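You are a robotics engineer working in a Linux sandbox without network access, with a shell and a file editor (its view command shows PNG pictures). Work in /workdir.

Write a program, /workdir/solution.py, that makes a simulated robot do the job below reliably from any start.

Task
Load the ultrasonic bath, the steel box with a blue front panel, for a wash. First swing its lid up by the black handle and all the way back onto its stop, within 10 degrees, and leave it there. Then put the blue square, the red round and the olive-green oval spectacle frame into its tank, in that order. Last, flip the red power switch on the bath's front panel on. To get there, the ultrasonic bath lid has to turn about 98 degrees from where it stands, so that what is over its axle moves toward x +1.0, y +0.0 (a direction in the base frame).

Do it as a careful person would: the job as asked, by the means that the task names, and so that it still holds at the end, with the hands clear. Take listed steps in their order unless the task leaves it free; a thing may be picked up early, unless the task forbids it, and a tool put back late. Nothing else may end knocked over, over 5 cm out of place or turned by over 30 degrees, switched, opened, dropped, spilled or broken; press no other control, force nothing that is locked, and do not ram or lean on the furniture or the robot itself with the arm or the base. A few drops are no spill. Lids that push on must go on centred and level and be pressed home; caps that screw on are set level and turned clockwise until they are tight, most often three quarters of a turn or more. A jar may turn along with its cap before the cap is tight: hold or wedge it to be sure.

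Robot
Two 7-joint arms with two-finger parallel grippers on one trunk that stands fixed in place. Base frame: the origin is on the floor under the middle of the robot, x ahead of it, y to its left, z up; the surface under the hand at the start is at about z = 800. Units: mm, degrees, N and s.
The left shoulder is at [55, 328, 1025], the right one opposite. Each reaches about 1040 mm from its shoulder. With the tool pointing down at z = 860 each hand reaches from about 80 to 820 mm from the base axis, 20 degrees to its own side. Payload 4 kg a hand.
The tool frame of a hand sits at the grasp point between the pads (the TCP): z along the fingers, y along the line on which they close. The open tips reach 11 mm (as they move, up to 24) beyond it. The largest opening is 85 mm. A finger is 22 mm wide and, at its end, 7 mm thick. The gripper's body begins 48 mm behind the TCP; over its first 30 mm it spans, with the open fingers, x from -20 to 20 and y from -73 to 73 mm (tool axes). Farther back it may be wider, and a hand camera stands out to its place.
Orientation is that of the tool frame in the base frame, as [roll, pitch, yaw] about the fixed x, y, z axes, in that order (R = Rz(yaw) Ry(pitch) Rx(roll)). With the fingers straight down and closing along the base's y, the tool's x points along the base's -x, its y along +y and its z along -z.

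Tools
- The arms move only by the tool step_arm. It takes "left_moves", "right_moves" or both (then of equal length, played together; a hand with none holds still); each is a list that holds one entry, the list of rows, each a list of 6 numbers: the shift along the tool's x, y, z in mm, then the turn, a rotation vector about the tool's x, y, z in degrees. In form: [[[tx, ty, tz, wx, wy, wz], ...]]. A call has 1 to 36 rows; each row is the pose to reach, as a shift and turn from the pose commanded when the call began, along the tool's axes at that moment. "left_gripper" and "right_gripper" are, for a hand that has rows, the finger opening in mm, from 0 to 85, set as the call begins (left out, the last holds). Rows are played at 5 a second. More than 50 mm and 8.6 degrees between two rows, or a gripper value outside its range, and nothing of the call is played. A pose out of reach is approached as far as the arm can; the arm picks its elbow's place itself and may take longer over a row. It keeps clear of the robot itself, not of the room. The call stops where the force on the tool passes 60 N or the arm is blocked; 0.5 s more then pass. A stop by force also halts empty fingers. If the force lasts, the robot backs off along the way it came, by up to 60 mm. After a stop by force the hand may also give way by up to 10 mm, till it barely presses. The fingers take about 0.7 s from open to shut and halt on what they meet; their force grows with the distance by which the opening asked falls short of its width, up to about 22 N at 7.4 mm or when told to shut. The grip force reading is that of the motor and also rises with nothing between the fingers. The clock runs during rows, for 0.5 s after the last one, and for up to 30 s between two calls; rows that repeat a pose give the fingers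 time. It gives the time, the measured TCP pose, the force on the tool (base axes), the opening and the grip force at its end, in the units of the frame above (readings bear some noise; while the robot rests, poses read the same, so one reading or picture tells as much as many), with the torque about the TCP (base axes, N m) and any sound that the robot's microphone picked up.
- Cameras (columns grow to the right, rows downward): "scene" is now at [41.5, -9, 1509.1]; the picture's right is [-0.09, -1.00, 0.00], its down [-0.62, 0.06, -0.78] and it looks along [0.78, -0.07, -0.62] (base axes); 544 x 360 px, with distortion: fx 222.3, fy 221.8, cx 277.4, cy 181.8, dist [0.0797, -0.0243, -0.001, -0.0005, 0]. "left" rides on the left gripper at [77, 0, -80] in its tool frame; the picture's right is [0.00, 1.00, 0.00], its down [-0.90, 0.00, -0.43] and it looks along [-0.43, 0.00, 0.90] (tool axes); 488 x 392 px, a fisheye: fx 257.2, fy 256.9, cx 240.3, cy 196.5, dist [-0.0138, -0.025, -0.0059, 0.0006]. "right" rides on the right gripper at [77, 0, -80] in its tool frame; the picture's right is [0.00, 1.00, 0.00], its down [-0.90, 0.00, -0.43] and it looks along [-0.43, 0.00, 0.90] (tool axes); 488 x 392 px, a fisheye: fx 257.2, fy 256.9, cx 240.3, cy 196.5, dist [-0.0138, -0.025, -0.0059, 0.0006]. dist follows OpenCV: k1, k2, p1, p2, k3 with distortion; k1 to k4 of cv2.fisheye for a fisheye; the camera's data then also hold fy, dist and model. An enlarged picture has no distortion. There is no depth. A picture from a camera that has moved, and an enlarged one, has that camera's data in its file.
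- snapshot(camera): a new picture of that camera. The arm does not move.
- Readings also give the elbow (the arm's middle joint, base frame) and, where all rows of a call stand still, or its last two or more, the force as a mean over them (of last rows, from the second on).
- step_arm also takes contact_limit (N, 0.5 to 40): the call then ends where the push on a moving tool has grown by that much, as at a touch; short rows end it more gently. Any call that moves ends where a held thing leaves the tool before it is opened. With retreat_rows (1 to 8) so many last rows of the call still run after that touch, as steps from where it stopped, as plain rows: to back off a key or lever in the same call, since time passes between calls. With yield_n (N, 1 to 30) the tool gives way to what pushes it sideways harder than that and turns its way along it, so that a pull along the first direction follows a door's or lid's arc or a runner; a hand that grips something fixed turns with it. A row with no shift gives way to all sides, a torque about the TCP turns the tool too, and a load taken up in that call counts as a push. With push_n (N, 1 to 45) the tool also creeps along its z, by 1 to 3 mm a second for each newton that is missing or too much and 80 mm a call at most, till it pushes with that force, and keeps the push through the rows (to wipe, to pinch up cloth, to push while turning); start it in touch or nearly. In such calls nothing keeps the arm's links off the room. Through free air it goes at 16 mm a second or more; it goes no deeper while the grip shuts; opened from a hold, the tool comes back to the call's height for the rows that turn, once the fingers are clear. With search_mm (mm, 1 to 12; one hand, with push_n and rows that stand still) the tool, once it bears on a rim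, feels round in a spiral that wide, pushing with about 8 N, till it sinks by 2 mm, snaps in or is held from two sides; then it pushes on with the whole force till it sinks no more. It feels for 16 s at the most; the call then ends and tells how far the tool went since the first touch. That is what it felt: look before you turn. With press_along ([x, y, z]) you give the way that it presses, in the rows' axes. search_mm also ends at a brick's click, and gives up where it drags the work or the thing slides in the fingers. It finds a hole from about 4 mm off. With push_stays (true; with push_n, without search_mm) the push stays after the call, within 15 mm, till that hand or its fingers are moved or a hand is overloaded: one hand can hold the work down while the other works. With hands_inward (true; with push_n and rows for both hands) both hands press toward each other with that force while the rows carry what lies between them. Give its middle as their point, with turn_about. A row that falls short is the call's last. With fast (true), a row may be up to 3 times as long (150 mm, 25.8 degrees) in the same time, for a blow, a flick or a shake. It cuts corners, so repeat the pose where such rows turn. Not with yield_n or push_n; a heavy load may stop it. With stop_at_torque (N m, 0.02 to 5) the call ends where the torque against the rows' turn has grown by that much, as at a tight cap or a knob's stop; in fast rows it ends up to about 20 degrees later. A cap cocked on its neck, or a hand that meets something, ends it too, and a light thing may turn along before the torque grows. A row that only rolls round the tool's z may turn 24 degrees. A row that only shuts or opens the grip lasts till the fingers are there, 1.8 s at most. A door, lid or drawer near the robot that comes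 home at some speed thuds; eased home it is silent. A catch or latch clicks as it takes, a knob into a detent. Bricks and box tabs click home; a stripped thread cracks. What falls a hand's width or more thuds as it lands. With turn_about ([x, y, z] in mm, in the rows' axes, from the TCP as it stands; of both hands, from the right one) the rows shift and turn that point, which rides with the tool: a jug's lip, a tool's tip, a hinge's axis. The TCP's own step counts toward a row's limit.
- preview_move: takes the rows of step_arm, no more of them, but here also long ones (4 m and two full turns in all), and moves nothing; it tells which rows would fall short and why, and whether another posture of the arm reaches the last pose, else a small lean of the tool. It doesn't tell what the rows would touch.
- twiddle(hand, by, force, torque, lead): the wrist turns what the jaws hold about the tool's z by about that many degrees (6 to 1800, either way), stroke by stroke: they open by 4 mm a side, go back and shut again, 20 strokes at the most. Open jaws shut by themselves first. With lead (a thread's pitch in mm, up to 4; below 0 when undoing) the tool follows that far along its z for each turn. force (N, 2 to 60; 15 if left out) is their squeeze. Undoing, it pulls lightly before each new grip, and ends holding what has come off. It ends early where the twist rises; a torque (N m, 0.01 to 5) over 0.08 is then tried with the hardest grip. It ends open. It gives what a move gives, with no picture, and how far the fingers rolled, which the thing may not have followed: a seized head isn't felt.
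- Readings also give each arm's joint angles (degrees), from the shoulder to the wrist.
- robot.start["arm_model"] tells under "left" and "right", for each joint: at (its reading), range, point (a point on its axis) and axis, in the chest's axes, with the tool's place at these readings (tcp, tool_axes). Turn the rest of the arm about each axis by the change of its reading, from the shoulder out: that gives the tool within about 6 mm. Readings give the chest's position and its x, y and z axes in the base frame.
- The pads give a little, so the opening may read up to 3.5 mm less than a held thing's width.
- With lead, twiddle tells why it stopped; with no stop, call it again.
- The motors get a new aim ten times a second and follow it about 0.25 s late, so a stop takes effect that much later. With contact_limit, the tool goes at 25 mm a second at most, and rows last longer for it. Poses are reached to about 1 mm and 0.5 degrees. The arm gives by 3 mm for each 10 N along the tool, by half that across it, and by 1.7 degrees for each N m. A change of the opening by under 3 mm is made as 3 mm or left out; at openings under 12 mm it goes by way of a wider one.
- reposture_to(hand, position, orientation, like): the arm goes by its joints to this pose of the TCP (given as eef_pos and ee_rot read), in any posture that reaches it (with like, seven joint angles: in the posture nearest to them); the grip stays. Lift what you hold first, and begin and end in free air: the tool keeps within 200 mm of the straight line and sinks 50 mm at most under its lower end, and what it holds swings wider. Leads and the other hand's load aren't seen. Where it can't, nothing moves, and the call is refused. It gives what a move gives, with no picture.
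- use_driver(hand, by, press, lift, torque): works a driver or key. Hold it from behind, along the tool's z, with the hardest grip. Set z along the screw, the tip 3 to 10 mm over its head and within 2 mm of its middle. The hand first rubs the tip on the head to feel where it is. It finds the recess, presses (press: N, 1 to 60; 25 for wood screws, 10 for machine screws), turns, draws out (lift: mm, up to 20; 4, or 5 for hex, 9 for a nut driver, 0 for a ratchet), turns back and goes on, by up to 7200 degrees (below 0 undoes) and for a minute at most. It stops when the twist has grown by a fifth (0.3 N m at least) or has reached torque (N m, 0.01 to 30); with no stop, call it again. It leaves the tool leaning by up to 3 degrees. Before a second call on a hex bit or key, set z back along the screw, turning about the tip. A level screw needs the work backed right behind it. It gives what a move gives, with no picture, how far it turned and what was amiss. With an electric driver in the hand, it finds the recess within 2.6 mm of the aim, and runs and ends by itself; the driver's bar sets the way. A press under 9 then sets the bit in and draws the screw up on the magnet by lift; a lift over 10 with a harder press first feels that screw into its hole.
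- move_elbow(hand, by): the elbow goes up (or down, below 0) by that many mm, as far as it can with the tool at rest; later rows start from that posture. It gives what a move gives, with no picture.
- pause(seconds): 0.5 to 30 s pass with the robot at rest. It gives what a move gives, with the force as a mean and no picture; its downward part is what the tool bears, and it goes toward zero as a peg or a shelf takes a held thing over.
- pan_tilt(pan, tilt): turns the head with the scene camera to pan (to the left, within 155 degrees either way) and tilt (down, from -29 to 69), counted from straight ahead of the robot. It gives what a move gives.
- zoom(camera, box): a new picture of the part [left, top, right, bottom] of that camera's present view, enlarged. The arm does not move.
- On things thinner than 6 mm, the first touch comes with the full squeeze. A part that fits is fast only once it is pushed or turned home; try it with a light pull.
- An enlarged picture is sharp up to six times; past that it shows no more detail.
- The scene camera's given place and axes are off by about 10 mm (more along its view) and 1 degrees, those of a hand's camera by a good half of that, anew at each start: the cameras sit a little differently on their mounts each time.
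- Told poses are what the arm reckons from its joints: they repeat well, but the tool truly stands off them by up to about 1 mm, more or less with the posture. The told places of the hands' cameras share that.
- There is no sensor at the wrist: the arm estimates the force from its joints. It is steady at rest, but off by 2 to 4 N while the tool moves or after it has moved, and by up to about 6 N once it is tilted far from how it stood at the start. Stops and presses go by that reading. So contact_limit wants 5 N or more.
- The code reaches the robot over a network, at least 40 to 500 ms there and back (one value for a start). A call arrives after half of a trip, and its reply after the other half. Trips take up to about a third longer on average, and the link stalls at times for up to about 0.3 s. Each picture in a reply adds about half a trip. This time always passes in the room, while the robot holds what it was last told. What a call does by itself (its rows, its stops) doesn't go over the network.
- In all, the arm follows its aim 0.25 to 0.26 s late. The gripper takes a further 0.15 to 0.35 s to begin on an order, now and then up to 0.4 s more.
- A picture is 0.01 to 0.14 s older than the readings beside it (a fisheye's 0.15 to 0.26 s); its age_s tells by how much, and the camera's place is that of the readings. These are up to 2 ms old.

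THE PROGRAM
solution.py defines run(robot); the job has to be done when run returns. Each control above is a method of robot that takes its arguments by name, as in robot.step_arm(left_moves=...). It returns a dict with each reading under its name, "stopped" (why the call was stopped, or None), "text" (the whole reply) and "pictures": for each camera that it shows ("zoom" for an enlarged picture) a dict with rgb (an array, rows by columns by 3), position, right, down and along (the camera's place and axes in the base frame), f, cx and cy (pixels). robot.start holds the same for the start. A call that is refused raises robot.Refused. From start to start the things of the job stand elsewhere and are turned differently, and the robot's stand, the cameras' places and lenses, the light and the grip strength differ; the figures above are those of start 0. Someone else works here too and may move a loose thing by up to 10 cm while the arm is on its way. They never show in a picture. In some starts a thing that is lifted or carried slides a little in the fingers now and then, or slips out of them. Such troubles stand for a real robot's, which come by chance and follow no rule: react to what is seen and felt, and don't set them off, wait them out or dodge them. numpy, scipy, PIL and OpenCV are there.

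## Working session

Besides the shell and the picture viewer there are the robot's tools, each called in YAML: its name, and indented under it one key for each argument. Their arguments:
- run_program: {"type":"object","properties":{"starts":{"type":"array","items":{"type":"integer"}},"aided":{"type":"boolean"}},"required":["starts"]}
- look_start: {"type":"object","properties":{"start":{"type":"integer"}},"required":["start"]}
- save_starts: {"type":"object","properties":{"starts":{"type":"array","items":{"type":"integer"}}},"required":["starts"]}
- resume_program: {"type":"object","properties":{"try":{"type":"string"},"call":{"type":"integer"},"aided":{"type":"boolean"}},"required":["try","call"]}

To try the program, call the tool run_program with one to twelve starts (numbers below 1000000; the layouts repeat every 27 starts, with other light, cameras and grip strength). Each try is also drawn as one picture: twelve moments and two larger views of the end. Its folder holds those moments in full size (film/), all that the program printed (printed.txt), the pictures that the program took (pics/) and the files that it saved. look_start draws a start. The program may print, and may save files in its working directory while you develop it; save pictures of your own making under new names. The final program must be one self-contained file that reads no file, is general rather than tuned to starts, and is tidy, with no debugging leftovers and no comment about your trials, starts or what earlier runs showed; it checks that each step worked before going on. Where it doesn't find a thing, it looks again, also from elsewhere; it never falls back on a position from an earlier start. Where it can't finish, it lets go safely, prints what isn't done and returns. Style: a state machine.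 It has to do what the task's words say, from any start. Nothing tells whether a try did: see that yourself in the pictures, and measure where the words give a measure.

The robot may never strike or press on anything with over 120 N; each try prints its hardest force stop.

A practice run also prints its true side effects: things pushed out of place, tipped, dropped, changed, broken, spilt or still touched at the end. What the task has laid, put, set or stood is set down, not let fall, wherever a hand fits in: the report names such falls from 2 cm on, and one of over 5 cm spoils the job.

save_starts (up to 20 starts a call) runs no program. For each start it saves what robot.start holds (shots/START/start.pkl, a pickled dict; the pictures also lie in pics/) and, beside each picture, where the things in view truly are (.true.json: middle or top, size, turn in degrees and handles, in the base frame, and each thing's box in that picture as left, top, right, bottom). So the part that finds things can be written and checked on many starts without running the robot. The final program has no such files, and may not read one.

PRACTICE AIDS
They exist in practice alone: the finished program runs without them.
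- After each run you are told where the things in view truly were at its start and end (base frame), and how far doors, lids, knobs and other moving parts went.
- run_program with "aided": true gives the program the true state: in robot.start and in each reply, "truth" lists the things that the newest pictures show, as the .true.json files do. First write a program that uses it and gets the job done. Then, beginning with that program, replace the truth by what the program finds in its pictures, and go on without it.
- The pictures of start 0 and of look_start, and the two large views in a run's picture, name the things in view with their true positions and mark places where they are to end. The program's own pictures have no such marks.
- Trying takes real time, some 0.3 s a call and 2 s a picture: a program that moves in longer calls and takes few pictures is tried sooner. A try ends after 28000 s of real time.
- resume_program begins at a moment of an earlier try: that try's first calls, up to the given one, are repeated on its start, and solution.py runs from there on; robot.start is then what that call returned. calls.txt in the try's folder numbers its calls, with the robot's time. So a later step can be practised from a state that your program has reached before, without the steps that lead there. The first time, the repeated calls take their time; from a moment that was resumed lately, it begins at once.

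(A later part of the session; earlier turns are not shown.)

```bash
cd /workdir && cat src/40_arm.py src/50_plan.py
```

```text
# ---------------------------------------------------------------- the arms

WRIST = 310.0           # from the TCP back to the wrist's middle
REACH = 724.0           # from the shoulder to the wrist, with the elbow still a little bent
TRAVEL_Z = BENCH_Z + 265


class Trouble(Exception):
    """A move was blocked or can't be made."""


def hand_axes(lean, heading):
    """Fingers down, the camera's side toward heading, then the whole leant by a rotation vector."""
    return spin(lean) @ spin(heading * Z) @ np.diag([1.0, -1, -1])


def lean_and_heading(axes):
    about = np.cross(-Z, axes[:, 2])
    lean = unit(about) * np.degrees(np.arctan2(np.linalg.norm(about), -axes[2, 2]))
    return lean, azimuth(spin(-lean) @ axes[:, 0])


class Arm:
    """One arm: moves to poses given in the base frame, and its camera."""

    def __init__(self, robot, side, readings):
        self.robot, self.side, self.readings = robot, side, readings
        chest = Pose(np.array(readings["chest position"]), np.array(readings["chest axes"]).T)
        self.shoulder = chest.world(robot.start["arm_model"][side]["point"][1])
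        self.outward = np.sign(self.shoulder[1])
        self.aimed_axes = self.pose.axes
        self.mount = NOMINAL_MOUNT
        self.parked = False

    @property
    def pose(self):
        return Pose(np.array(self.readings[self.side + "_eef_pos"]),
                    Rotation.from_euler("xyz", self.readings[self.side + "_ee_rot"], degrees=True).as_matrix())

    @property
    def opening(self):
        return self.readings[self.side + "_grip_width"]

    def look(self):
        picture = self.robot.snapshot(camera=self.side)["pictures"][self.side]
        return View(picture, Pose(self.pose.world(self.mount.at), self.pose.axes @ self.mount.axes))

    def calibrate(self, picture):
        mount, quality = calibrate_mount(picture, self.opening)
        if quality > 0.7:
            self.mount = mount
        return quality > 0.7

    def stretch(self, pose):
        """Distance from the shoulder to the wrist."""
        return np.linalg.norm(pose.advanced(-WRIST).at - self.shoulder)

    def bearing(self, point):
        return azimuth(point - self.shoulder)

    def within_reach(self, pose):
        """The pose, leant toward the shoulder as far as it takes to reach it."""
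        about = unit(np.cross(pose.at - self.shoulder, Z))
        for lean in range(0, 60):
            leant = Pose(pose.at, spin(lean * about) @ pose.axes)
            if self.stretch(leant) <= REACH:
                break
        return leant

    def _between(self, a, b, step):
        """Poses from a to b. The hand rolls the way that never turns its camera to the shoulder."""
        (lean_a, heading_a), (lean_b, heading_b) = lean_and_heading(a.axes), lean_and_heading(b.axes)
        roll = wrap(heading_b - heading_a)
        if abs(roll) > 30:
            bearing = self.bearing((a.at + b.at) / 2)
            roll = wrap(heading_b - bearing) - wrap(heading_a - bearing)
        turn = np.hypot(roll, np.linalg.norm(lean_b - lean_a))
        count = int(max(np.linalg.norm(b.at - a.at) / step, turn / (0.18 * step))) + 1
        return [Pose(a.at + t * (b.at - a.at), hand_axes(lean_a + t * (lean_b - lean_a), heading_a + t * roll))
                for t in np.arange(1, count + 1) / count]

    def _path(self, waypoints, step):
        poses = [Pose(self.pose.at, self.aimed_axes)]
        for waypoint in waypoints:
            poses += self._between(poses[-1], waypoint, step)
        return poses[1:]

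    def _rows(self, poses):
        base = Pose(self.pose.at, self.aimed_axes)
        return {self.side + "_moves": [[[*base.local(p.at).tolist(), *spin_of(base.axes.T @ p.axes).tolist()]
                                        for p in poses]]}

    def _note(self, reply, aimed_axes):
        self.readings.update(reply)
        off = np.linalg.norm(spin_of(aimed_axes.T @ self.pose.axes))
        self.aimed_axes = self.pose.axes if reply["stopped"] or off > 2 else aimed_axes

    def move(self, *waypoints, grip=None, step=40, **options):
        """Straight through the waypoints. Gives why the arm was stopped, or None."""
        poses = self._path(waypoints, step)
        if grip is not None:
            options[self.side + "_gripper"] = float(grip)
        self.parked = False
        for first in range(0, len(poses), 36):
            part = poses[first:first + 36]
            reply = self.robot.step_arm(**self._rows(part), **options)
            self._note(reply, part[-1].axes)
            if reply["stopped"]:
                return reply["stopped"]
        return None

    def set_grip(self, opening):
        """Open or shut the fingers in place; gives the opening that came of it."""
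        reply = self.robot.step_arm(**{self.side + "_moves": [[[0.0] * 6] * 4], self.side + "_gripper": float(opening)})
        self._note(reply, self.aimed_axes)
        return self.opening

    def is_at(self, pose, tolerance=5):
        return (np.linalg.norm(self.pose.at - pose.at) < tolerance
                and np.linalg.norm(spin_of(pose.axes.T @ self.pose.axes)) < 3)

    def can_follow(self, *waypoints):
        poses = self._path(waypoints, 40)
        poses = poses[::-(len(poses) // 36 + 1)][::-1]
        return "fall short" not in self.robot.preview_move(**self._rows(poses))["text"]

    def repose(self, pose):
        """Through the joints to a pose in free air, ending with the elbow up."""
        bearing, heading = self.bearing(pose.at), lean_and_heading(pose.axes)[1]
        like = [-self.outward * bearing, 25, 0, 85, 0, 70, -self.outward * wrap(heading - bearing)]
        try:
            reply = self.robot.reposture_to(
                hand=self.side, position=pose.at.tolist(), like=[float(q) for q in like],
                orientation=Rotation.from_matrix(pose.axes).as_euler("xyz", degrees=True).tolist())
        except self.robot.Refused as refusal:
            raise Trouble(f"the {self.side} arm finds no posture: {refusal}") from None
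        self._note(reply, pose.axes)
        self.parked = False

    def go(self, *waypoints, grip=None, step=40):
        """A move through free air that has to arrive."""
        stopped = self.move(*waypoints, grip=grip, step=step)
        if stopped or not self.is_at(waypoints[-1], 8):
            raise Trouble(f"the {self.side} hand did not arrive: {stopped or 'out of reach'}")

    def travel(self, goal, grip=None, step=40):
        """Up, across above everything on the bench, and down to the goal."""
        start = Pose(self.pose.at, self.aimed_axes)
        up, over = (self.within_reach(p.shifted(max(TRAVEL_Z - p.at[2], 0) * Z)) for p in (start, goal))
        route = [self.within_reach(p) for p in self._between(up, over, 160)]
        if self.can_follow(up, *route, goal):
            self.go(up, *route, goal, grip=grip, step=step)
        else:
            self.move(up, grip=grip, step=step)
            self.repose(over)
            self.go(goal, step=step)

    def rest_pose(self):
        return Pose(np.array([330, 470 * self.outward, BENCH_Z + 340]), hand_axes(0 * X, 50 * self.outward))

    def park(self):
        if not self.parked:
            self.travel(self.rest_pose())
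            self.parked = True


# ---------------------------------------------------------------- planning a frame's way into the tank

WIRE = 2.0              # half the thickness of a frame's rims and temples
APPROACH = 45.0
Grasp = namedtuple("Grasp", "point along width tip_z")
Transfer = namedtuple("Transfer", "arm pick place opening width held")


def bath_clearance(bath, points):
    """The least gap between these points and the bath with its lid open."""
    p = bath.local(points)
    beside, above = (np.abs(p[:, :2]) - BODY_HALF).max(1), p[:, 2] - RIM_Z
    inside = (TANK_HALF - np.abs(p[:, :2])).min(1)
    body = np.maximum(np.maximum(beside, above), inside)
    lid = np.maximum(HINGE[0] - 8 + 0.14 * above - p[:, 0], np.abs(p[:, 1]) - BODY_HALF[1])
    return min(body.min(), lid.min())


def gap(a, b):
    return np.linalg.norm(a[:, None] - b[None], axis=-1).min() if len(b) else np.inf


def grasps(model, pose):
    """Pinches from above: over the bridge of a standing frame, or across a lens of one that lies."""
    along = unit(pose.axes[:, 1] * [1, 1, 0])
    across = np.cross(Z, along)
    points = pose.world(model.points)
    standing = abs(pose.axes[2, 2]) > 0.75
    for station in (0, 30, -30) if standing else (35, -35):
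        part = points[np.abs(model.points[:, 1] - station) < 13]
        side = part @ across
        low, high = part[side.argmin()], part[side.argmax()]
        bridge = pose.world([0, station, 10])[2]
        level = bridge if standing else min(low[2], high[2])
        tip_z = max(level - 10, points[:, 2].min() + 1)
        point = pose.world([0, station, 0])
        point = point + across * ((side.min() + side.max()) / 2 - point @ across)
        yield Grasp(np.array([*point[:2], tip_z + 10]), along, np.ptp(side) + 2 * WIRE, tip_z)


def leaning_axes(heading, lengthwise, sideways):
    """Hand axes over a frame: leant in the plane of the pads, then about the frame's length."""
    upright = hand_axes(0 * X, heading)
    return spin(sideways * upright[:, 0]) @ spin(lengthwise * upright[:, 1]) @ upright


def usable(arm, bath, pose, opening):
    """The arm reaches this pose and the point it approaches from, and the hand has room there."""
    heading = lean_and_heading(pose.axes)[1]
    outline = pose.world(hand_outline(opening))
    return (abs(wrap(heading - arm.bearing(pose.at))) < 140
            and max(arm.stretch(pose), arm.stretch(pose.advanced(-APPROACH))) < REACH
            and outline[24:, 2].min() > BENCH_Z + 40
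            and min(bath_clearance(bath, outline), bath_clearance(bath, outline - APPROACH * pose.axes[:, 2])) > 8)


def set_downs(arm, bath, held, lengthwise, opening, slot, others):
    """Poses that stand the held frame on the tank's floor, with their costs, the cheapest first."""
    options = lattice((-10, -30), range(-90, 91, 18), range(-180, 180, 15), (0, -6, 6, -12, 12))
    skew = np.abs(wrap(2 * options[:, 2])) / 2
    costs = ((options[:, 0] + 10) / 30) ** 2 + np.abs(options[:, 1] - slot) / 24 + (skew / 30) ** 2 \
        + (options[:, 3] / 7) ** 2
    for k in np.argsort(costs):
        x, y, heading, sideways = options[k]
        axes = bath.axes @ leaning_axes(heading, lengthwise, sideways)
        points = held @ axes.T
        foot = np.array([*(points.min(0) + points.max(0))[:2] / 2, points[:, 2].min() - WIRE])
        pose = Pose(bath.world([x, y, FLOOR_Z]) - foot, axes)
        if arm.stretch(pose) > REACH:
            continue
        points = pose.world(held)
        if ((np.abs(bath.local(points)[:, :2]) < TANK_HALF - 12).all() and usable(arm, bath, pose, opening)
                and gap(np.concatenate([points, pose.world(hand_outline(opening)[:12])]), others) > 14):
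            yield costs[k], pose


def plan_transfer(arms, bath, model, pose, grasp, slot, others):
    """The arm, grip and set-down that take the least leaning, or None."""
    opening = min(grasp.width + 22, 85)
    leans = sorted(lattice(range(-36, 37, 4), range(-16, 17, 4)), key=lambda a: a[0] ** 2 + 2 * a[1] ** 2)
    best, best_cost = None, np.inf
    for arm, flip in itertools.product(arms, (0, 180)):
        heading = azimuth(grasp.along) + flip
        tried = set()
        for lengthwise, sideways in leans:
            cost = (lengthwise ** 2 + 2 * sideways ** 2) / 100 + 0.3 * arm.parked
            if cost >= best_cost:
                break
            axes = leaning_axes(heading, lengthwise, sideways)
            pick = Pose(grasp.point, axes).advanced(10 - tip_reach(grasp.width))
            pick = pick.shifted((grasp.tip_z - pick.world(hand_outline(grasp.width)[:8])[:, 2].min()) * Z)
            if lengthwise in tried or not usable(arm, bath, pick, opening):
                continue
            tried.add(lengthwise)
            righting = axes @ leaning_axes(heading, lengthwise, 0).T
            held = pick.local(grasp.point + (pose.world(model.points) - grasp.point) @ righting.T)
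            more, place = next(set_downs(arm, bath, held, lengthwise, grasp.width + 12, slot, others), (np.inf, None))
            if cost + more < best_cost:
                best, best_cost = Transfer(arm, pick, place, opening, grasp.width, held), cost + more
    return best
```

```bash
cd /workdir && cat dev/job_aided.py; cat dev/cam.py; cat mont.py; cat dev/lib.py
```

```text
FRAMES = [Spectacles("square", 43, 5), Spectacles("round", 47, 2), Spectacles("oval", 40, 2.7)]
import pickle
np.set_printoptions(precision=1,suppress=True,linewidth=200)
class Spy:
    def __init__(s,r): s.r=r;s.start=r.start;s.Refused=r.Refused;s.truth={};s.log=open('log.txt','w');s.n=0;s.note(r.start);s.views=[]
    def note(s,d):
        for t in d.get('truth') or []: s.truth[t['name']]=t
    def __getattr__(s,k):
        def f(**a):
            d=getattr(s.r,k)(**a);s.note(d);s.n+=1
            side='left' if 'left_moves' in a or a.get('hand')=='left' else 'right'
            extra=[l for l in d['text'].split('\n') if not l.startswith(('left_','right_','t:','chest','head')) and 'joints allow' not in l]
            if 't' in d: print(s.n,k,side,d['t'],d[side+'_eef_pos'],'F',d[side+'_force'],'w',d[side+'_grip_width'],'q',np.round(d[side+'_joint angles']),extra,file=s.log,flush=True)
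            else: print(s.n,k,extra,file=s.log,flush=True)
            return d
        return f
    def say(s,*a): print('#',*a,file=s.log,flush=True)

def run(robot):
    robot=Spy(robot);say=robot.say
    keep=[]
    def K(tag,v):
        keep.append((tag,dict(rgb=v.rgb.astype(np.uint8),at=v.camera.at,axes=v.camera.axes,focal=v.focal,centre=v.centre,model=v.model,dist=v.dist),dict(robot.truth)));return v
    try: job(robot,say,K)
    except Trouble as e: print('TROUBLE',e)
    pickle.dump(keep,open('views.pkl','wb'))

def job(robot,say,K):
    rd=dict(robot.start)
    L,R=arms=[Arm(robot,s,rd) for s in('left','right')]
    for a in arms:
        a.calibrate(robot.start['pictures'][a.side]);a.repose(a.rest_pose());a.parked=True
    robot.pan_tilt(pan=0,tilt=48)
    scene=K('scene',View(robot.snapshot(camera='scene')['pictures']['scene']))
    bath=find_bath(scene)
    def lid_pose(bath,angle,pitch):
        d=bath.axes@spin(pitch*Y)
        return Pose(on_lid(bath,HANDLE,angle),tool_axes(d[:,0],d[:,2])).advanced(-13)
    arm=R
    arm.travel(lid_pose(bath,0,55).advanced(-95),grip=32)
    bath=fit_bath(K('handle',arm.look()),bath)
    print('handle err',bath.world(HANDLE)-robot.truth['ultrasonic bath lid']['handles'][0],'%.2f'%azimuth(bath.axes[:,0]))
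    top=next(a for a in range(85,60,-1) if arm.stretch(lid_pose(bath,a,a-22))<REACH);pitch=top-22
    g=lid_pose(bath,0,pitch)
    arm.go(g.advanced(-35));arm.move(g,contact_limit=10)
    before=arm.pose.at
    arm.set_grip(0);say('shift',arm.pose.at-before)
    arm.move(*[lid_pose(bath,a,pitch) for a in np.linspace(0,top,22)[1:]],step=30)
    arm.set_grip(17);arm.go(arm.pose.advanced(-70))
    say('lid',robot.truth['ultrasonic bath lid']['now'])
    yaw=arm.bearing(on_lid(bath,HANDLE,LID_STOP))
    def push(angle,pitch):
        axes=hand_axes(-(90-pitch)*(spin(yaw*Z)@Y),yaw)
        return Pose(on_lid(bath,HANDLE,angle)+8*axes[:,0],axes).advanced(-tip_reach(0)-BAR_RADIUS)
    pitch=next(p for p in range(48,20,-1) if arm.stretch(push(LID_STOP+1.5,p))<REACH+4)
    arm.go(push(top,pitch).advanced(-70),grip=0);K('lid1',arm.look())
    arm.go(push(top,pitch).advanced(-12))
    r=arm.move(*[push(a,pitch) for a in np.linspace(top,LID_STOP+1.5,7)],contact_limit=10)
    arm.go(push(LID_STOP,pitch).advanced(-70));K('lid2',arm.look())
    print('top',top,'pitch',pitch,'lid',robot.truth['ultrasonic bath lid']['now'],r)
    arm.go(arm.pose.shifted([-150,0,0]));arm.park()
    K('scene2',View(robot.snapshot(camera='scene')['pictures']['scene']))
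    others=np.zeros((0,3))
    def true(m):
        t=robot.truth[m.name+' spectacle frame'];return Pose(np.array(t['centre']),spin((t['yaw']+90)*Z)),t
    for m,slot in zip(FRAMES,(-72,0,72)):
        pose,t=true(m);first=pose.at
        u=scene.project(pose.at)
        K('zoom '+m.name,View(robot.zoom(camera='scene',box=[float(x) for x in(u[0]-80,u[1]-53,u[0]+80,u[1]+53)])['pictures']['zoom']))
        for attempt in range(3):
            pose,t=true(m)
            g=next(grasps(m,pose));T=plan_transfer(arms,bath,m,pose,g,slot,others);arm=T.arm
            for a in arms:
                if a is not arm:a.park()
            say('plan',m.name,arm.side,lean_and_heading(T.pick.axes),lean_and_heading(T.place.axes),bath.local(T.place.at),T.width)
            over=arm.within_reach(Pose(g.point+175*Z,T.pick.axes))
            c=T.pick.axes[:,1]*[1,1,0];c=c*np.sign(c@(arm.shoulder-g.point))
            arm.travel(arm.within_reach(Pose(over.at+110*c,T.pick.axes)),grip=T.opening);K('side '+m.name,arm.look())
            arm.go(over);K('over '+m.name,arm.look())
            arm.go(T.pick.advanced(-APPROACH));K('hover '+m.name,arm.look())
            if np.linalg.norm(true(m)[0].at-pose.at)<4:break
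            print('moved',m.name,pose.at,true(m)[1]);arm.go(over)
        r=arm.move(T.pick,contact_limit=7)
        w=arm.set_grip(0)
        r1=arm.move(arm.pose.advanced(-APPROACH));K('held '+m.name,arm.look());say(true(m)[1])
        try:
            arm.travel(T.place.advanced(-APPROACH))
        except Trouble as e:
            print('lost',m.name,e,true(m)[1]);K('lost',arm.look());arm.park();K('scene',View(robot.snapshot(camera='scene')['pictures']['scene']));print(true(m)[1]);continue
        K('held2 '+m.name,arm.look());say(true(m)[1])
        r2=arm.move(T.place.advanced(4),contact_limit=6);w2=arm.opening
        dz=arm.pose.at-T.place.at
        arm.set_grip(w2+12)
        arm.go(arm.pose.advanced(-APPROACH),arm.within_reach(Pose(np.array([*T.place.at[:2],TRAVEL_Z]),T.place.axes)))
        K('tank '+m.name,arm.look())
        others=np.concatenate([others,T.place.world(T.held)])
        t=true(m)[1]
        print(m.name,arm.side,'w',w,w2,r,r1,r2 and r2[:30],dz,'->',bath.local(np.array(t['centre'])),t['yaw'],t['tilt'],t['foot_top_z'])
    L.park();arm=R
    d=bath.axes@spin(50*Y);ax=tool_axes(d[:,0],d[:,2])
    touch=Pose(bath.world(ROCKER_TOP)-7*ax[:,1],ax).advanced(-tip_reach(0))
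    arm.travel(touch.shifted(-60*bath.axes[:,0]+40*Z),grip=0);K('sw1',arm.look())
    arm.go(touch.shifted(-12*bath.axes[:,0]))
    r=arm.move(touch.shifted(9*bath.axes[:,0]),contact_limit=15)
    arm.go(touch.shifted(-12*bath.axes[:,0]),touch.shifted(-60*bath.axes[:,0]+40*Z));K('sw2',arm.look())
    print('switch',robot.truth['ultrasonic bath power switch']['now'],r)
    arm.park();K('scene3',View(robot.snapshot(camera='scene')['pictures']['scene']))
import numpy as np, json, cv2
def load(base):
    d=json.load(open(base+'.json')); d={k:(np.array(v) if isinstance(v,list) else v) for k,v in d.items()}
    d['rgb']=cv2.imread(base+'.png')[:,:,::-1].copy(); return d
def project(c,P):
    P=np.atleast_2d(P)-c['position']; X=P@np.column_stack([c['right'],c['down'],c['along']])
    m=c.get('model'); fy=c.get('fy',c['f'])
    if m=='fisheye':
        r=np.hypot(X[:,0],X[:,1]); t=np.arctan2(r,X[:,2]); k=c['dist']
        s=t*(1+k[0]*t**2+k[1]*t**4+k[2]*t**6+k[3]*t**8)/np.maximum(r,1e-9); x,y=X[:,0]*s,X[:,1]*s
    else:
        x,y=X[:,0]/X[:,2],X[:,1]/X[:,2]
        if m=='radial':
            k1,k2,p1,p2,k3=c['dist']; r2=x*x+y*y; g=1+k1*r2+k2*r2**2+k3*r2**3
            x,y=x*g+2*p1*x*y+p2*(r2+2*x*x),y*g+p1*(r2+2*y*y)+2*p2*x*y
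    return np.column_stack([c['f']*x+c['cx'],fy*y+c['cy']])
def rays(c,uv):
    uv=np.atleast_2d(np.array(uv,float)); m=c.get('model'); fy=c.get('fy',c['f'])
    x,y=(uv[:,0]-c['cx'])/c['f'],(uv[:,1]-c['cy'])/fy
    if m=='fisheye':
        rd=np.hypot(x,y);t=rd.copy();k=c['dist']
        for _ in range(20): t=rd/(1+k[0]*t**2+k[1]*t**4+k[2]*t**6+k[3]*t**8)
        s=np.sin(t)/np.maximum(rd,1e-9); X=np.column_stack([x*s,y*s,np.cos(t)])
    else:
        if m=='radial':
            p=cv2.undistortPoints(np.column_stack([x,y])[:,None],np.eye(3),np.array(c['dist']))[:,0];x,y=p[:,0],p[:,1]
        X=np.column_stack([x,y,np.ones_like(x)]);X/=np.linalg.norm(X,axis=1)[:,None]
    return X@np.array([c['right'],c['down'],c['along']])
def hit(c,uv,axis,val):
    r=rays(c,uv); return c['position']+r*((val-c['position'][axis])/r[:,axis])[:,None]
def ortho(c,o,ex,ey,w,h,res):
    a,b=np.meshgrid((np.arange(w)-w/2)*res,(np.arange(h)-h/2)*res)
    P=np.array(o)+a.reshape(-1,1)*np.array(ex)+b.reshape(-1,1)*np.array(ey)
    uv=project(c,P).reshape(h,w,2).astype(np.float32)
    return cv2.remap(c['rgb'],uv[...,0],uv[...,1],cv2.INTER_CUBIC)
def grid(im,res,step=20):
    im=im.copy();h,w=im.shape[:2]
    for k in range(-40,41):
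        x=int(round(w/2+k*step/res));y=int(round(h/2+k*step/res))
        if 0<=x<w: im[::3,x]=(255,255,0) if k else (255,0,0);cv2.putText(im,str(k*step),(x+1,10),0,0.33,(255,0,255),1)
        if 0<=y<h: im[y,::3]=(255,255,0) if k else (255,0,0);cv2.putText(im,str(k*step),(0,y-1),0,0.33,(255,0,255),1)
    return im
def save(f,im): cv2.imwrite(f,im[:,:,::-1])
import sys
from PIL import Image, ImageDraw
def mont(files,out,cols=3,scale=1.0):
    ims=[Image.open(f).convert('RGB') for f in files]
    ims=[i.resize((int(i.width*scale),int(i.height*scale)),Image.LANCZOS) for i in ims]
    w=max(i.width for i in ims);h=max(i.height for i in ims)
    rows=(len(ims)+cols-1)//cols
    W=Image.new('RGB',(w*cols,h*rows))
    for k,i in enumerate(ims):
        W.paste(i,((k%cols)*w,(k//cols)*h))
        ImageDraw.Draw(W).text(((k%cols)*w+3,(k//cols)*h+3),'/'.join(files[k].split('/')[-3:]),fill=(255,255,0))
    W.save(out)
if __name__=='__main__':
    mont(sys.argv[4:],sys.argv[1],int(sys.argv[2]),float(sys.argv[3]))
import numpy as np, json, pickle
from scipy.spatial.transform import Rotation as Rot
np.set_printoptions(precision=1,suppress=True,linewidth=200)
def unit(v):
    v=np.asarray(v,float); return v/np.linalg.norm(v)
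def axes(z,y):
    z=unit(z); y=np.asarray(y,float); y=unit(y-z*(y@z)); return np.column_stack([np.cross(y,z),y,z])
class Arm:
    def __init__(s,robot,side,st):
        s.r=robot;s.side=side;s.st=st;s.sync()
    def read(s):
        d=s.st['last']
        return np.array(d[s.side+'_eef_pos']),Rot.from_euler('xyz',d[s.side+'_ee_rot'],degrees=True).as_matrix()
    def sync(s):
        s.p,s.R=s.read()
    def rows(s,poses,mm=40,deg=7.5):
        out=[];p,R=s.p,s.R
        for q,Q in poses:
            q=np.asarray(q,float)
            w=Rot.from_matrix(R.T@Q).as_rotvec()
            n=max(1,int(np.ceil(max(np.linalg.norm(q-p)/mm,np.degrees(np.linalg.norm(w))/deg))))
            for i in range(1,n+1):
                out.append((p+(q-p)*i/n,R@Rot.from_rotvec(w*i/n).as_matrix()))
            p,R=q,Q
        return out
    def rel(s,ps):
        return [[*map(float,s.R.T@(q-s.p)),*map(float,Rot.from_matrix(s.R.T@Q).as_rotvec(degrees=True))] for q,Q in ps]
    def go(s,poses,grip=None,mm=40,deg=7.5,tag='',**kw):
        ps=s.rows(poses,mm,deg)
        while ps:
            c,ps=ps[:36],ps[36:]
            a={s.side+'_moves':[s.rel(c)]}
            if grip is not None:a[s.side+'_gripper']=grip
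            d=s.r.step_arm(**a,**kw); s.st['last']=d
            s.p,s.R=c[-1]
            p,R=s.read()
            extra=[l for l in d['text'].split('\n') if not l.startswith(('left_','right_','t:','chest','head')) and 'joints allow' not in l]
            print(tag,s.side,'t',d['t'],'pos',p,'err',p-s.p,'%.1f'%np.degrees(Rot.from_matrix(R.T@s.R).magnitude()),'F',d[s.side+'_force'],'w',d[s.side+'_grip_width'],d[s.side+'_finger_force'],'q',np.round(d[s.side+'_joint angles']),d['stopped'],extra)
            if d['stopped']:
                s.sync();return d
        return d
    def hold(s,grip=None,n=1,**kw):
        return s.go([(s.p,s.R)]*n,grip,**kw)
def thing(d,name):
    for t in d['truth']:
        if t['name']==name:return t
```

run_program:
  starts: [0]
  aided: true

```text
start 0: the program ran to its end; ended at 157 s after 94 calls; force stops 0; side effects: none; picture: runs/009_start0/film.png
truly, at the start (base frame, mm): ultrasonic bath lid middle [663.0, -100.0, 985.0], turned to -0.0 degrees (shut 0.0, open 98.0); square spectacle frame middle [585.0, 230.0, 825.0], turned -90.0 degrees; round spectacle frame middle [645.0, 230.0, 827.0], turned -90.0 degrees; oval spectacle frame middle [706.0, 230.0, 824.0], turned -90.0 degrees; ultrasonic bath power switch middle [526.0, 35.0, 845.0], turned to -0.0 degrees (shut 0.0, open 20.0); ultrasonic bath start button middle [528.0, -220.0, 856.0], slid to -0.0 (shut 0.0, open 4.0); measuring jug middle [639.0, -420.0, 872.0], turned -90.0 degrees; right temple middle [591.0, 226.0, 830.0], turned to 0.0 degrees (shut 0.0, open 90.0); left temple middle [600.0, 233.0, 830.0], turned to 8.0 degrees (shut 8.0, open 90.0); blow-off stand air button middle [635.0, 400.0, 846.0], slid to -0.0 (shut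 0.0, open 4.0); unwashed dish middle [619.0, 230.0, 811.0], turned -90.0 degrees; right temple middle [651.0, 226.0, 830.0], turned to 0.0 degrees (shut 0.0, open 90.0); left temple middle [660.0, 233.0, 830.0], turned to 8.0 degrees (shut 8.0, open 90.0); ultrasonic bath timer middle [523.0, -38.0, 847.0], turned to 0.0 degrees (shut 0.0, open 90.0)
truly, at the end (base frame, mm): ultrasonic bath lid middle [811.0, -100.0, 1122.0], turned to 97.4 degrees (shut 0.0, open 98.0); ultrasonic tank middle [665.0, -100.0, 934.0], turned -90.0 degrees; oval spectacle frame middle [657.0, -21.0, 914.0], turned 167.0 degrees; ultrasonic bath power switch middle [526.0, 35.0, 847.0], turned to 20.0 degrees (shut 0.0, open 20.0); measuring jug middle [639.0, -420.0, 872.0], turned -90.0 degrees; ultrasonic bath start button middle [528.0, -220.0, 856.0], slid to -0.0 (shut 0.0, open 4.0); blow-off stand air button middle [635.0, 400.0, 846.0], slid to -0.0 (shut 0.0, open 4.0)
truly, parts that move: ultrasonic bath lid turns from 0 (shut) to 98 (open) degrees: -0 at the start, -0 to 98 on the way, 97.4 at the end; ultrasonic bath power switch turns from 0 (shut) to 20 (open) degrees: -0 at the start, -0 to 20 on the way, 20 at the end; ultrasonic bath start button slides from 0 (shut) to 4 (open) mm: -0 at the start, -0 to -0 on the way, -0 at the end; right temple turns from 0 (shut) to 90 (open) degrees: 0 at the start, 0 to 0 on the way, 0 at the end; left temple turns from 8 (shut) to 90 (open) degrees: 8 at the start, 8 to 8 on the way, 8 at the end; blow-off stand air button slides from 0 (shut) to 4 (open) mm: -0 at the start, -0 to -0 on the way, -0 at the end; right temple turns from 0 (shut) to 90 (open) degrees: 0 at the start, 0 to 0 on the way, 0 at the end; left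 temple turns from 8 (shut) to 90 (open) degrees: 8 at the start, 8 to 8 on the way, 8 at the end
handle err [ 1.1 -0.3  0.2] 0.01
top 73 pitch 39 lid 97.4 stopped in row 7 (right hand): the force on the tool changed by as much as was asked; the commanded pose now lies on the row's line, as far along as the tool got
square right w 24.8 24.0 None None stopped in row 2 (right hand): [-0.3  0.4  3.9] -> [-12.2 -64.7 114.8] -175.0 0 [894.0, 937.0]
round left w 24.0 24.0 None None stopped in row 2 (left hand):  [0.4 0.2 3.6] -> [-30.1   6.3 116.8] 168.0 0 [894.0, 941.0]
oval left w 24.0 24.0 None None stopped in row 2 (left hand):  [0.3 0.2 3. ] -> [ -9.1  79.3 113.8] 167.0 0 [894.0, 934.0]
switch 20.0 None
```

View /workdir/runs/009_start0/film.png

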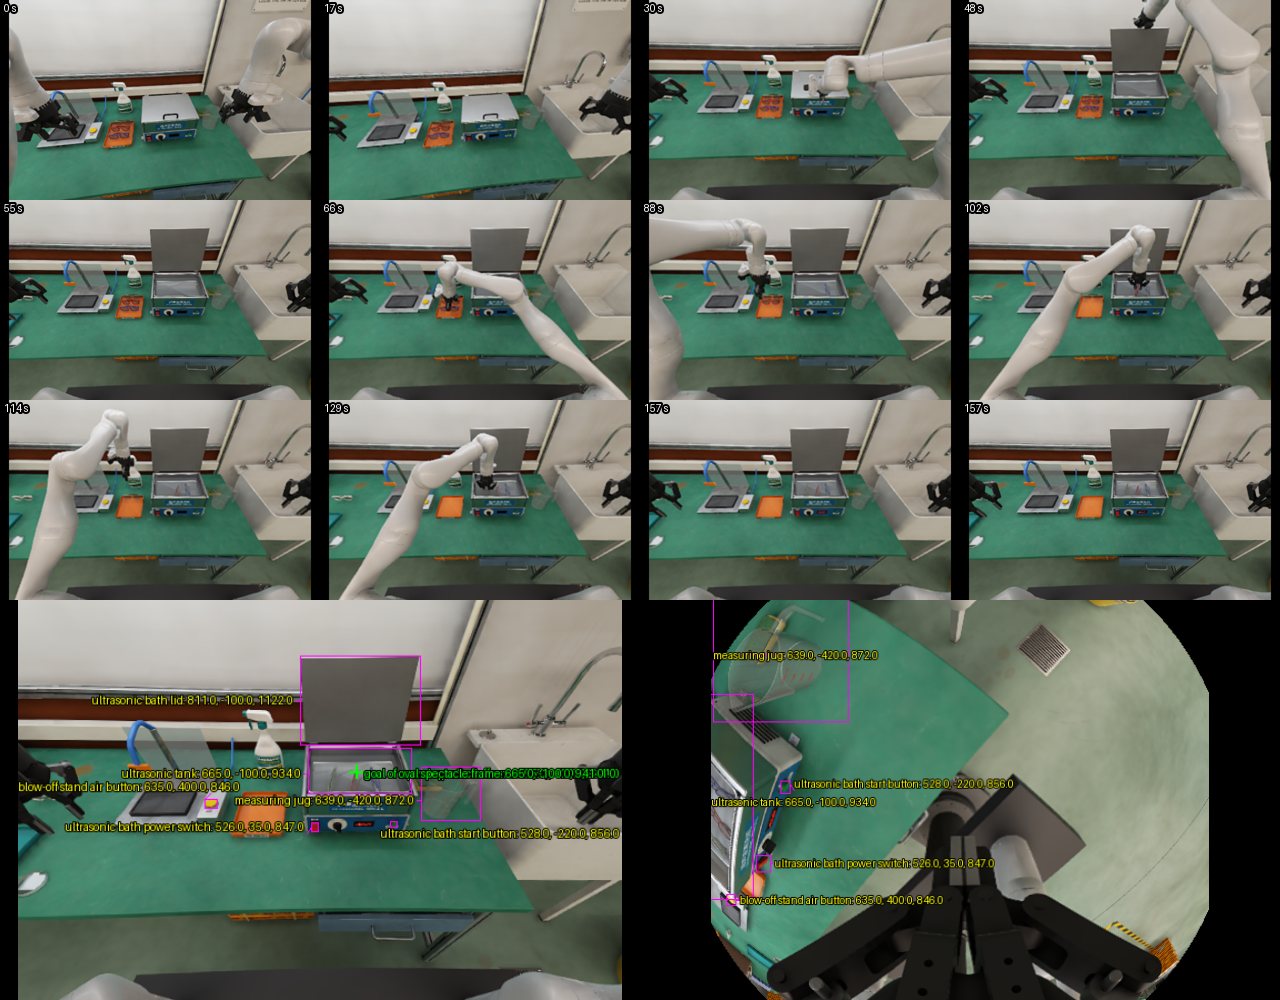

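```bash
cd /workdir && cut -c1-260 runs/009_start0/log.txt; ls runs/009_start0 runs/009_start0/pics | head -80
```

```text
1 reposture_to left 7.4 [330.1, 469.6, 1139.8] F [-0.9, -2.1, 1.0] w 85.2 q [-60.  -1. -31.  90.  -1.  91. -21.] []
2 reposture_to right 17.1 [330.2, -470.0, 1139.9] F [-1.3, -0.3, -1.9] w 85.2 q [-62.  -1. -34.  90.  -0.  91. -21.] []
3 pan_tilt right 18.2 [330.3, -470.0, 1139.9] F [-1.3, -0.4, -2.0] w 85.2 q [-62.  -1. -34.  90.  -0.  91. -21.] []
4 snapshot ['taken']
5 preview_move ['every row is in reach']
6 step_arm right 25.1 [474.6, -94.8, 1108.7] F [1.3, -1.2, -0.2] w 31.6 q [-13.  13. -70.  99.  47.  62.  18.] []
7 snapshot ['taken']
8 step_arm right 26.4 [519.8, -100.5, 1056.8] F [1.0, -1.1, 0.5] w 31.6 q [ -6.  19. -61. 106.  61.  54.   7.] []
9 step_arm right 28.5 [542.3, -99.8, 1030.6] F [1.6, -0.4, -0.6] w 31.6 q [ -4.  23. -57. 106.  67.  52.   3.] []
10 step_arm right 30.4 [541.2, -99.9, 1029.9] F [-1.5, -0.7, -0.8] w 10.0 q [ -4.  23. -57. 106.  67.  52.   3.] []
# shift [-1.1 -0.1 -0.7]
11 step_arm right 35.2 [748.8, -100.8, 1245.6] F [-0.1, -1.2, -0.1] w 10.0 q [ 14.  44. -54.  26.  62.  86.  57.] []
12 step_arm right 36.8 [749.1, -100.8, 1246.1] F [1.7, -1.9, 0.5] w 17.6 q [ 14.  44. -54.  26.  62.  86.  58.] []
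13 step_arm right 37.8 [705.3, -101.1, 1300.2] F [0.6, -2.1, 0.4] w 17.6 q [ 18.  40. -52.  20.  61.  94.  61.] []
# lid 73.5
14 step_arm right 40.5 [686.5, -119.7, 1304.2] F [2.1, -2.6, 0.7] w 0.0 q [-14.  24. -61.  60.  43.  59. -26.] []
15 snapshot ['taken']
16 step_arm right 41.6 [731.5, -107.6, 1266.7] F [1.2, -0.9, 0.7] w 0.0 q [ -8.  30. -56.  59.  46.  55. -27.] []
17 step_arm right 47.5 [846.0, -104.1, 1255.2] F [0.0, -2.5, 2.4] w 0.0 q [  6.  48. -53.  24.  50.  66. -11.] ["stopped in row 7 (right hand): the force on the tool changed by as much as was asked; the commanded pose now lies on the row's line, as far along a
18 step_arm right 48.7 [795.3, -121.2, 1296.3] F [2.0, -2.1, 1.0] w 0.0 q [  0.  39. -54.  35.  47.  65. -15.] []
19 snapshot ['taken']
20 step_arm right 50.3 [644.8, -120.2, 1295.9] F [1.5, -2.3, 0.1] w 0.0 q [-20.  18. -63.  70.  38.  54. -27.] []
21 preview_move ['every row is in reach']
22 step_arm right 54.5 [329.9, -468.9, 1138.5] F [-0.1, -1.7, -1.4] w 0.0 q [-80.  -0. -51.  90.  -0.  90. -22.] []
23 snapshot ['taken']
24 zoom ['3.39 times; it has an f, cx and cy of its own']
# plan square right (array([12. , -7.9,  0. ]), np.float64(90.84218742750593)) (array([  0., -12.,   0.]), np.float64(0.012113814390859082)) [-12.9 -70.4 139.8] 25.907218934911157
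25 preview_move ['every row is in reach']
26 step_arm right 61.1 [484.9, 230.6, 1011.9] F [-1.3, -0.9, -0.1] w 48.4 q [ 36.  58. -63.  40.  54.  85.  19.] []
27 snapshot ['taken']
28 step_arm right 62.4 [591.0, 229.3, 1010.5] F [1.6, -3.0, 0.1] w 48.4 q [ 35.  63. -61.  26.  54.  82.  33.] []
29 snapshot ['taken']
30 step_arm right 63.8 [583.5, 217.3, 896.5] F [-1.6, -1.3, -1.0] w 48.4 q [ 33.  69. -60.  33.  56.  78.  29.] []
31 snapshot ['taken']
32 step_arm right 66.3 [589.6, 227.3, 853.5] F [-0.4, -1.3, -0.5] w 48.4 q [ 34.  73. -59.  32.  56.  75.  30.] []
33 step_arm right 68.2 [589.8, 227.3, 854.0] F [-0.4, -1.4, -0.5] w 24.8 q [ 34.  73. -59.  32.  56.  75.  30.] []
34 step_arm right 69.2 [583.8, 217.6, 897.4] F [-1.0, -1.8, -0.7] w 24.8 q [ 33.  70. -61.  33.  56.  78.  29.] []
35 snapshot ['taken']
# {'name': 'square spectacle frame', 'centre': [581.0, 220.0, 869.0], 'size': [137.0, 13.0, 43.0], 'yaw': -86.0, 'tilt': 1, 'foot_top_z': [847.0, 890.0]}
36 preview_move ['every row is in reach']
37 step_arm right 74.8 [642.5, -170.9, 982.7] F [-0.6, -0.9, 0.2] w 24.4 q [ -9.  45. -54.  70.  44.  73. -44.] []
38 snapshot ['taken']
# {'name': 'square spectacle frame', 'centre': [645.0, -165.0, 954.0], 'size': [137.0, 13.0, 43.0], 'yaw': -176.0, 'tilt': 7, 'foot_top_z': [932.0, 977.0]}
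39 step_arm right 77.5 [653.0, -170.3, 943.9] F [0.0, -1.2, -0.2] w 24.0 q [ -8.  48. -52.  72.  45.  68. -44.] ["stopped in row 2 (right hand): the force on the tool changed by as much as was asked; the commanded pose now lies on the row's line, as far along 
40 step_arm right 79.1 [652.1, -170.4, 943.9] F [0.2, -1.1, -0.5] w 36.0 q [ -8.  48. -52.  72.  45.  68. -45.] []
41 step_arm right 80.5 [653.1, -170.7, 1065.7] F [0.4, -2.4, -1.5] w 36.0 q [ -5.  43. -54.  54.  41.  86. -37.] []
42 snapshot ['taken']
43 zoom ['3.39 times; it has an f, cx and cy of its own']
44 preview_move ['every row is in reach']
45 step_arm right 84.2 [329.5, -468.6, 1140.5] F [-0.2, 0.6, -1.5] w 36.0 q [-78.  -1. -49.  90.  -0.  91. -21.] []
# plan round left (array([ 8., -0.,  0.]), np.float64(89.99999999999999)) (array([-2.1, -7.7,  0. ]), np.float64(-14.987886185609142)) [-33.2   2.8 138.6] 25.907218934911157
46 preview_move ['every row is in reach']
47 step_arm left 87.9 [542.4, 229.9, 1013.7] F [1.0, 1.0, -0.3] w 48.4 q [   2.   30.  -25.   76.   20.   80. -118.] []
48 snapshot ['taken']
49 step_arm left 89.4 [651.5, 229.9, 1011.1] F [0.0, -1.2, -0.2] w 48.4 q [   6.   46.  -21.   47.   22.   92. -111.] []
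50 snapshot ['taken']
51 step_arm left 90.7 [652.1, 221.6, 897.6] F [0.6, -0.6, 0.8] w 48.4 q [   5.   50.  -21.   60.   24.   75. -116.] []
52 snapshot ['taken']
53 step_arm left 93.2 [650.6, 228.3, 852.2] F [1.1, -2.3, 0.7] w 48.4 q [   4.   52.  -21.   65.   26.   69. -118.] []
54 step_arm left 95.2 [650.5, 228.2, 852.3] F [1.0, -2.3, 0.7] w 24.0 q [   4.   52.  -21.   65.   26.   69. -118.] []
55 step_arm left 96.1 [650.8, 222.4, 896.5] F [0.4, -1.2, -0.5] w 24.0 q [   5.   50.  -21.   61.   24.   75. -116.] []
56 snapshot ['taken']
# {'name': 'round spectacle frame', 'centre': [646.0, 224.0, 871.0], 'size': [137.0, 13.0, 47.0], 'yaw': -88.0, 'tilt': 0, 'foot_top_z': [848.0, 895.0]}
57 preview_move ['every row is in reach']
58 step_arm left 101.8 [627.3, -95.8, 985.4] F [1.0, -1.0, 0.2] w 24.0 q [ 32.  61. -37.  24.  36.  92. -31.] []
59 snapshot ['taken']
# {'name': 'round spectacle frame', 'centre': [631.0, -92.0, 960.0], 'size': [137.0, 13.0, 47.0], 'yaw': 168.0, 'tilt': 1, 'foot_top_z': [936.0, 984.0]}
60 step_arm left 104.7 [633.4, -97.3, 942.4] F [-0.3, -1.2, 1.8] w 24.0 q [ 30.  62. -36.  30.  36.  86. -32.] ["stopped in row 2 (left hand): the force on the tool changed by as much as was asked; the commanded pose now lies on the row's line, as far along as
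61 step_arm left 106.5 [632.4, -97.3, 942.5] F [0.0, -1.2, 1.6] w 36.0 q [ 30.  62. -36.  30.  35.  86. -33.] []
62 step_arm left 108.0 [633.4, -98.8, 1064.8] F [0.5, -1.5, 0.1] w 36.0 q [ 32.  54. -35.  23.  34.  92. -30.] []
63 snapshot ['taken']
64 zoom ['3.39 times; it has an f, cx and cy of its own']
# plan oval left (array([ 4., -0.,  0.]), np.float64(89.99999999999999)) (array([-1. , -3.9,  0. ]), np.float64(-14.98788618560914)) [-12.2  74.5 134.6] 25.907218934911157
65 preview_move ['every row is in reach']
66 step_arm left 112.9 [603.0, 231.1, 1009.9] F [0.4, -2.8, 0.8] w 48.0 q [   2.   38.  -22.   62.   17.   84. -112.] []
67 snapshot ['taken']
68 step_arm left 114.2 [711.7, 229.5, 1008.9] F [0.7, -2.7, 0.9] w 48.0 q [   7.   56.  -18.   25.   19.  100. -104.] []
69 snapshot ['taken']
70 step_arm left 115.5 [712.6, 226.6, 894.1] F [0.1, -0.7, 1.5] w 48.0 q [   5.   59.  -19.   41.   20.   83. -108.] []
71 snapshot ['taken']
72 step_arm left 118.0 [712.8, 229.3, 848.4] F [1.4, -1.0, 2.4] w 48.0 q [   5.   60.  -18.   46.   20.   77. -109.] []
73 step_arm left 119.8 [712.7, 229.0, 848.1] F [1.2, -1.0, 2.4] w 24.0 q [   5.   60.  -18.   46.   20.   77. -109.] []
74 step_arm left 120.8 [711.7, 225.0, 892.7] F [0.9, 0.4, 0.6] w 24.0 q [   6.   59.  -18.   41.   19.   83. -108.] []
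75 snapshot ['taken']
# {'name': 'oval spectacle frame', 'centre': [707.0, 226.0, 869.0], 'size': [137.0, 13.0, 40.0], 'yaw': -88.0, 'tilt': 0, 'foot_top_z': [849.0, 889.0]}
76 preview_move ['every row is in reach']
77 step_arm left 126.5 [651.4, -24.8, 979.7] F [0.3, -0.8, -0.8] w 24.0 q [ 26.  60. -32.  24.  30.  96. -23.] []
78 snapshot ['taken']
# {'name': 'oval spectacle frame', 'centre': [654.0, -21.0, 956.0], 'size': [137.0, 13.0, 40.0], 'yaw': 167.0, 'tilt': 0, 'foot_top_z': [935.0, 976.0]}
79 step_arm left 129.4 [654.2, -25.6, 937.8] F [0.2, -1.4, 1.2] w 24.0 q [ 24.  61. -32.  32.  29.  88. -25.] ["stopped in row 2 (left hand): the force on the tool changed by as much as was asked; the commanded pose now lies on the row's line, as far along as 
80 step_arm left 131.1 [654.0, -25.4, 937.8] F [0.8, -1.6, 0.6] w 36.8 q [ 24.  61. -32.  30.  29.  89. -24.] []
81 step_arm left 132.7 [654.4, -25.9, 1063.9] F [0.1, -1.3, -0.6] w 36.8 q [ 26.  53. -31.  24.  28.  95. -23.] []
82 snapshot ['taken']
83 preview_move ['every row is in reach']
84 step_arm left 137.2 [329.7, 469.4, 1142.9] F [0.9, -1.9, 1.3] w 36.8 q [-38.  -1. -10.  90.   0.  92. -23.] []
85 preview_move ['every row is in reach']
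86 step_arm right 146.8 [440.0, 34.0, 908.0] F [0.9, -1.3, 1.3] w 0.0 q [ 47.  32. -24. 110.  75.  50. -32.] []
87 snapshot ['taken']
88 step_arm right 147.9 [489.0, 34.2, 870.1] F [0.9, -2.4, 0.4] w 0.0 q [ 43.  39. -21. 108.  82.  46. -34.] []
89 step_arm right 149.2 [505.7, 35.0, 871.2] F [-6.1, -4.1, 6.2] w 0.0 q [ 42.  39. -21. 106.  82.  45. -32.] ['heard: click']
90 step_arm right 150.4 [444.1, 34.9, 907.3] F [1.8, -2.0, 0.2] w 0.0 q [ 46.  33. -24. 110.  75.  50. -32.] []
91 snapshot ['taken']
92 preview_move ['every row is in reach']
93 step_arm right 157.0 [328.8, -469.9, 1140.2] F [-1.3, -1.3, -0.9] w 0.0 q [-12.  -2.  16.  91.   1.  91. -23.] []
94 snapshot ['taken']
runs/009_start0:
calls.txt
film
film.png
log.txt
pics
printed.txt
solution.py
views.pkl

runs/009_start0/pics:
000_left.json
000_left.png
000_right.json
000_right.png
000_scene.json
000_scene.png
006_scene.json
006_scene.png
010_right.json
010_right.png
020_right.json
020_right.png
025_right.json
025_right.png
030_scene.json
030_scene.png
031_zoom.json
031_zoom.png
035_right.json
035_right.png
037_right.json
037_right.png
039_right.json
039_right.png
044_right.json
044_right.png
048_right.json
048_right.png
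053_right.json
053_right.png
054_zoom.json
054_zoom.png
060_left.json
060_left.png
062_left.json
062_left.png
064_left.json
064_left.png
069_left.json
069_left.png
073_left.json
073_left.png
078_left.json
078_left.png
079_zoom.json
079_zoom.png
082_left.json
082_left.png
085_left.json
085_left.png
087_left.json
087_left.png
092_left.json
092_left.png
095_left.json
095_left.png
100_left.json
100_left.png
107_right.json
107_right.png
111_right.json
111_right.png
115_scene.json
115_scene.png
```

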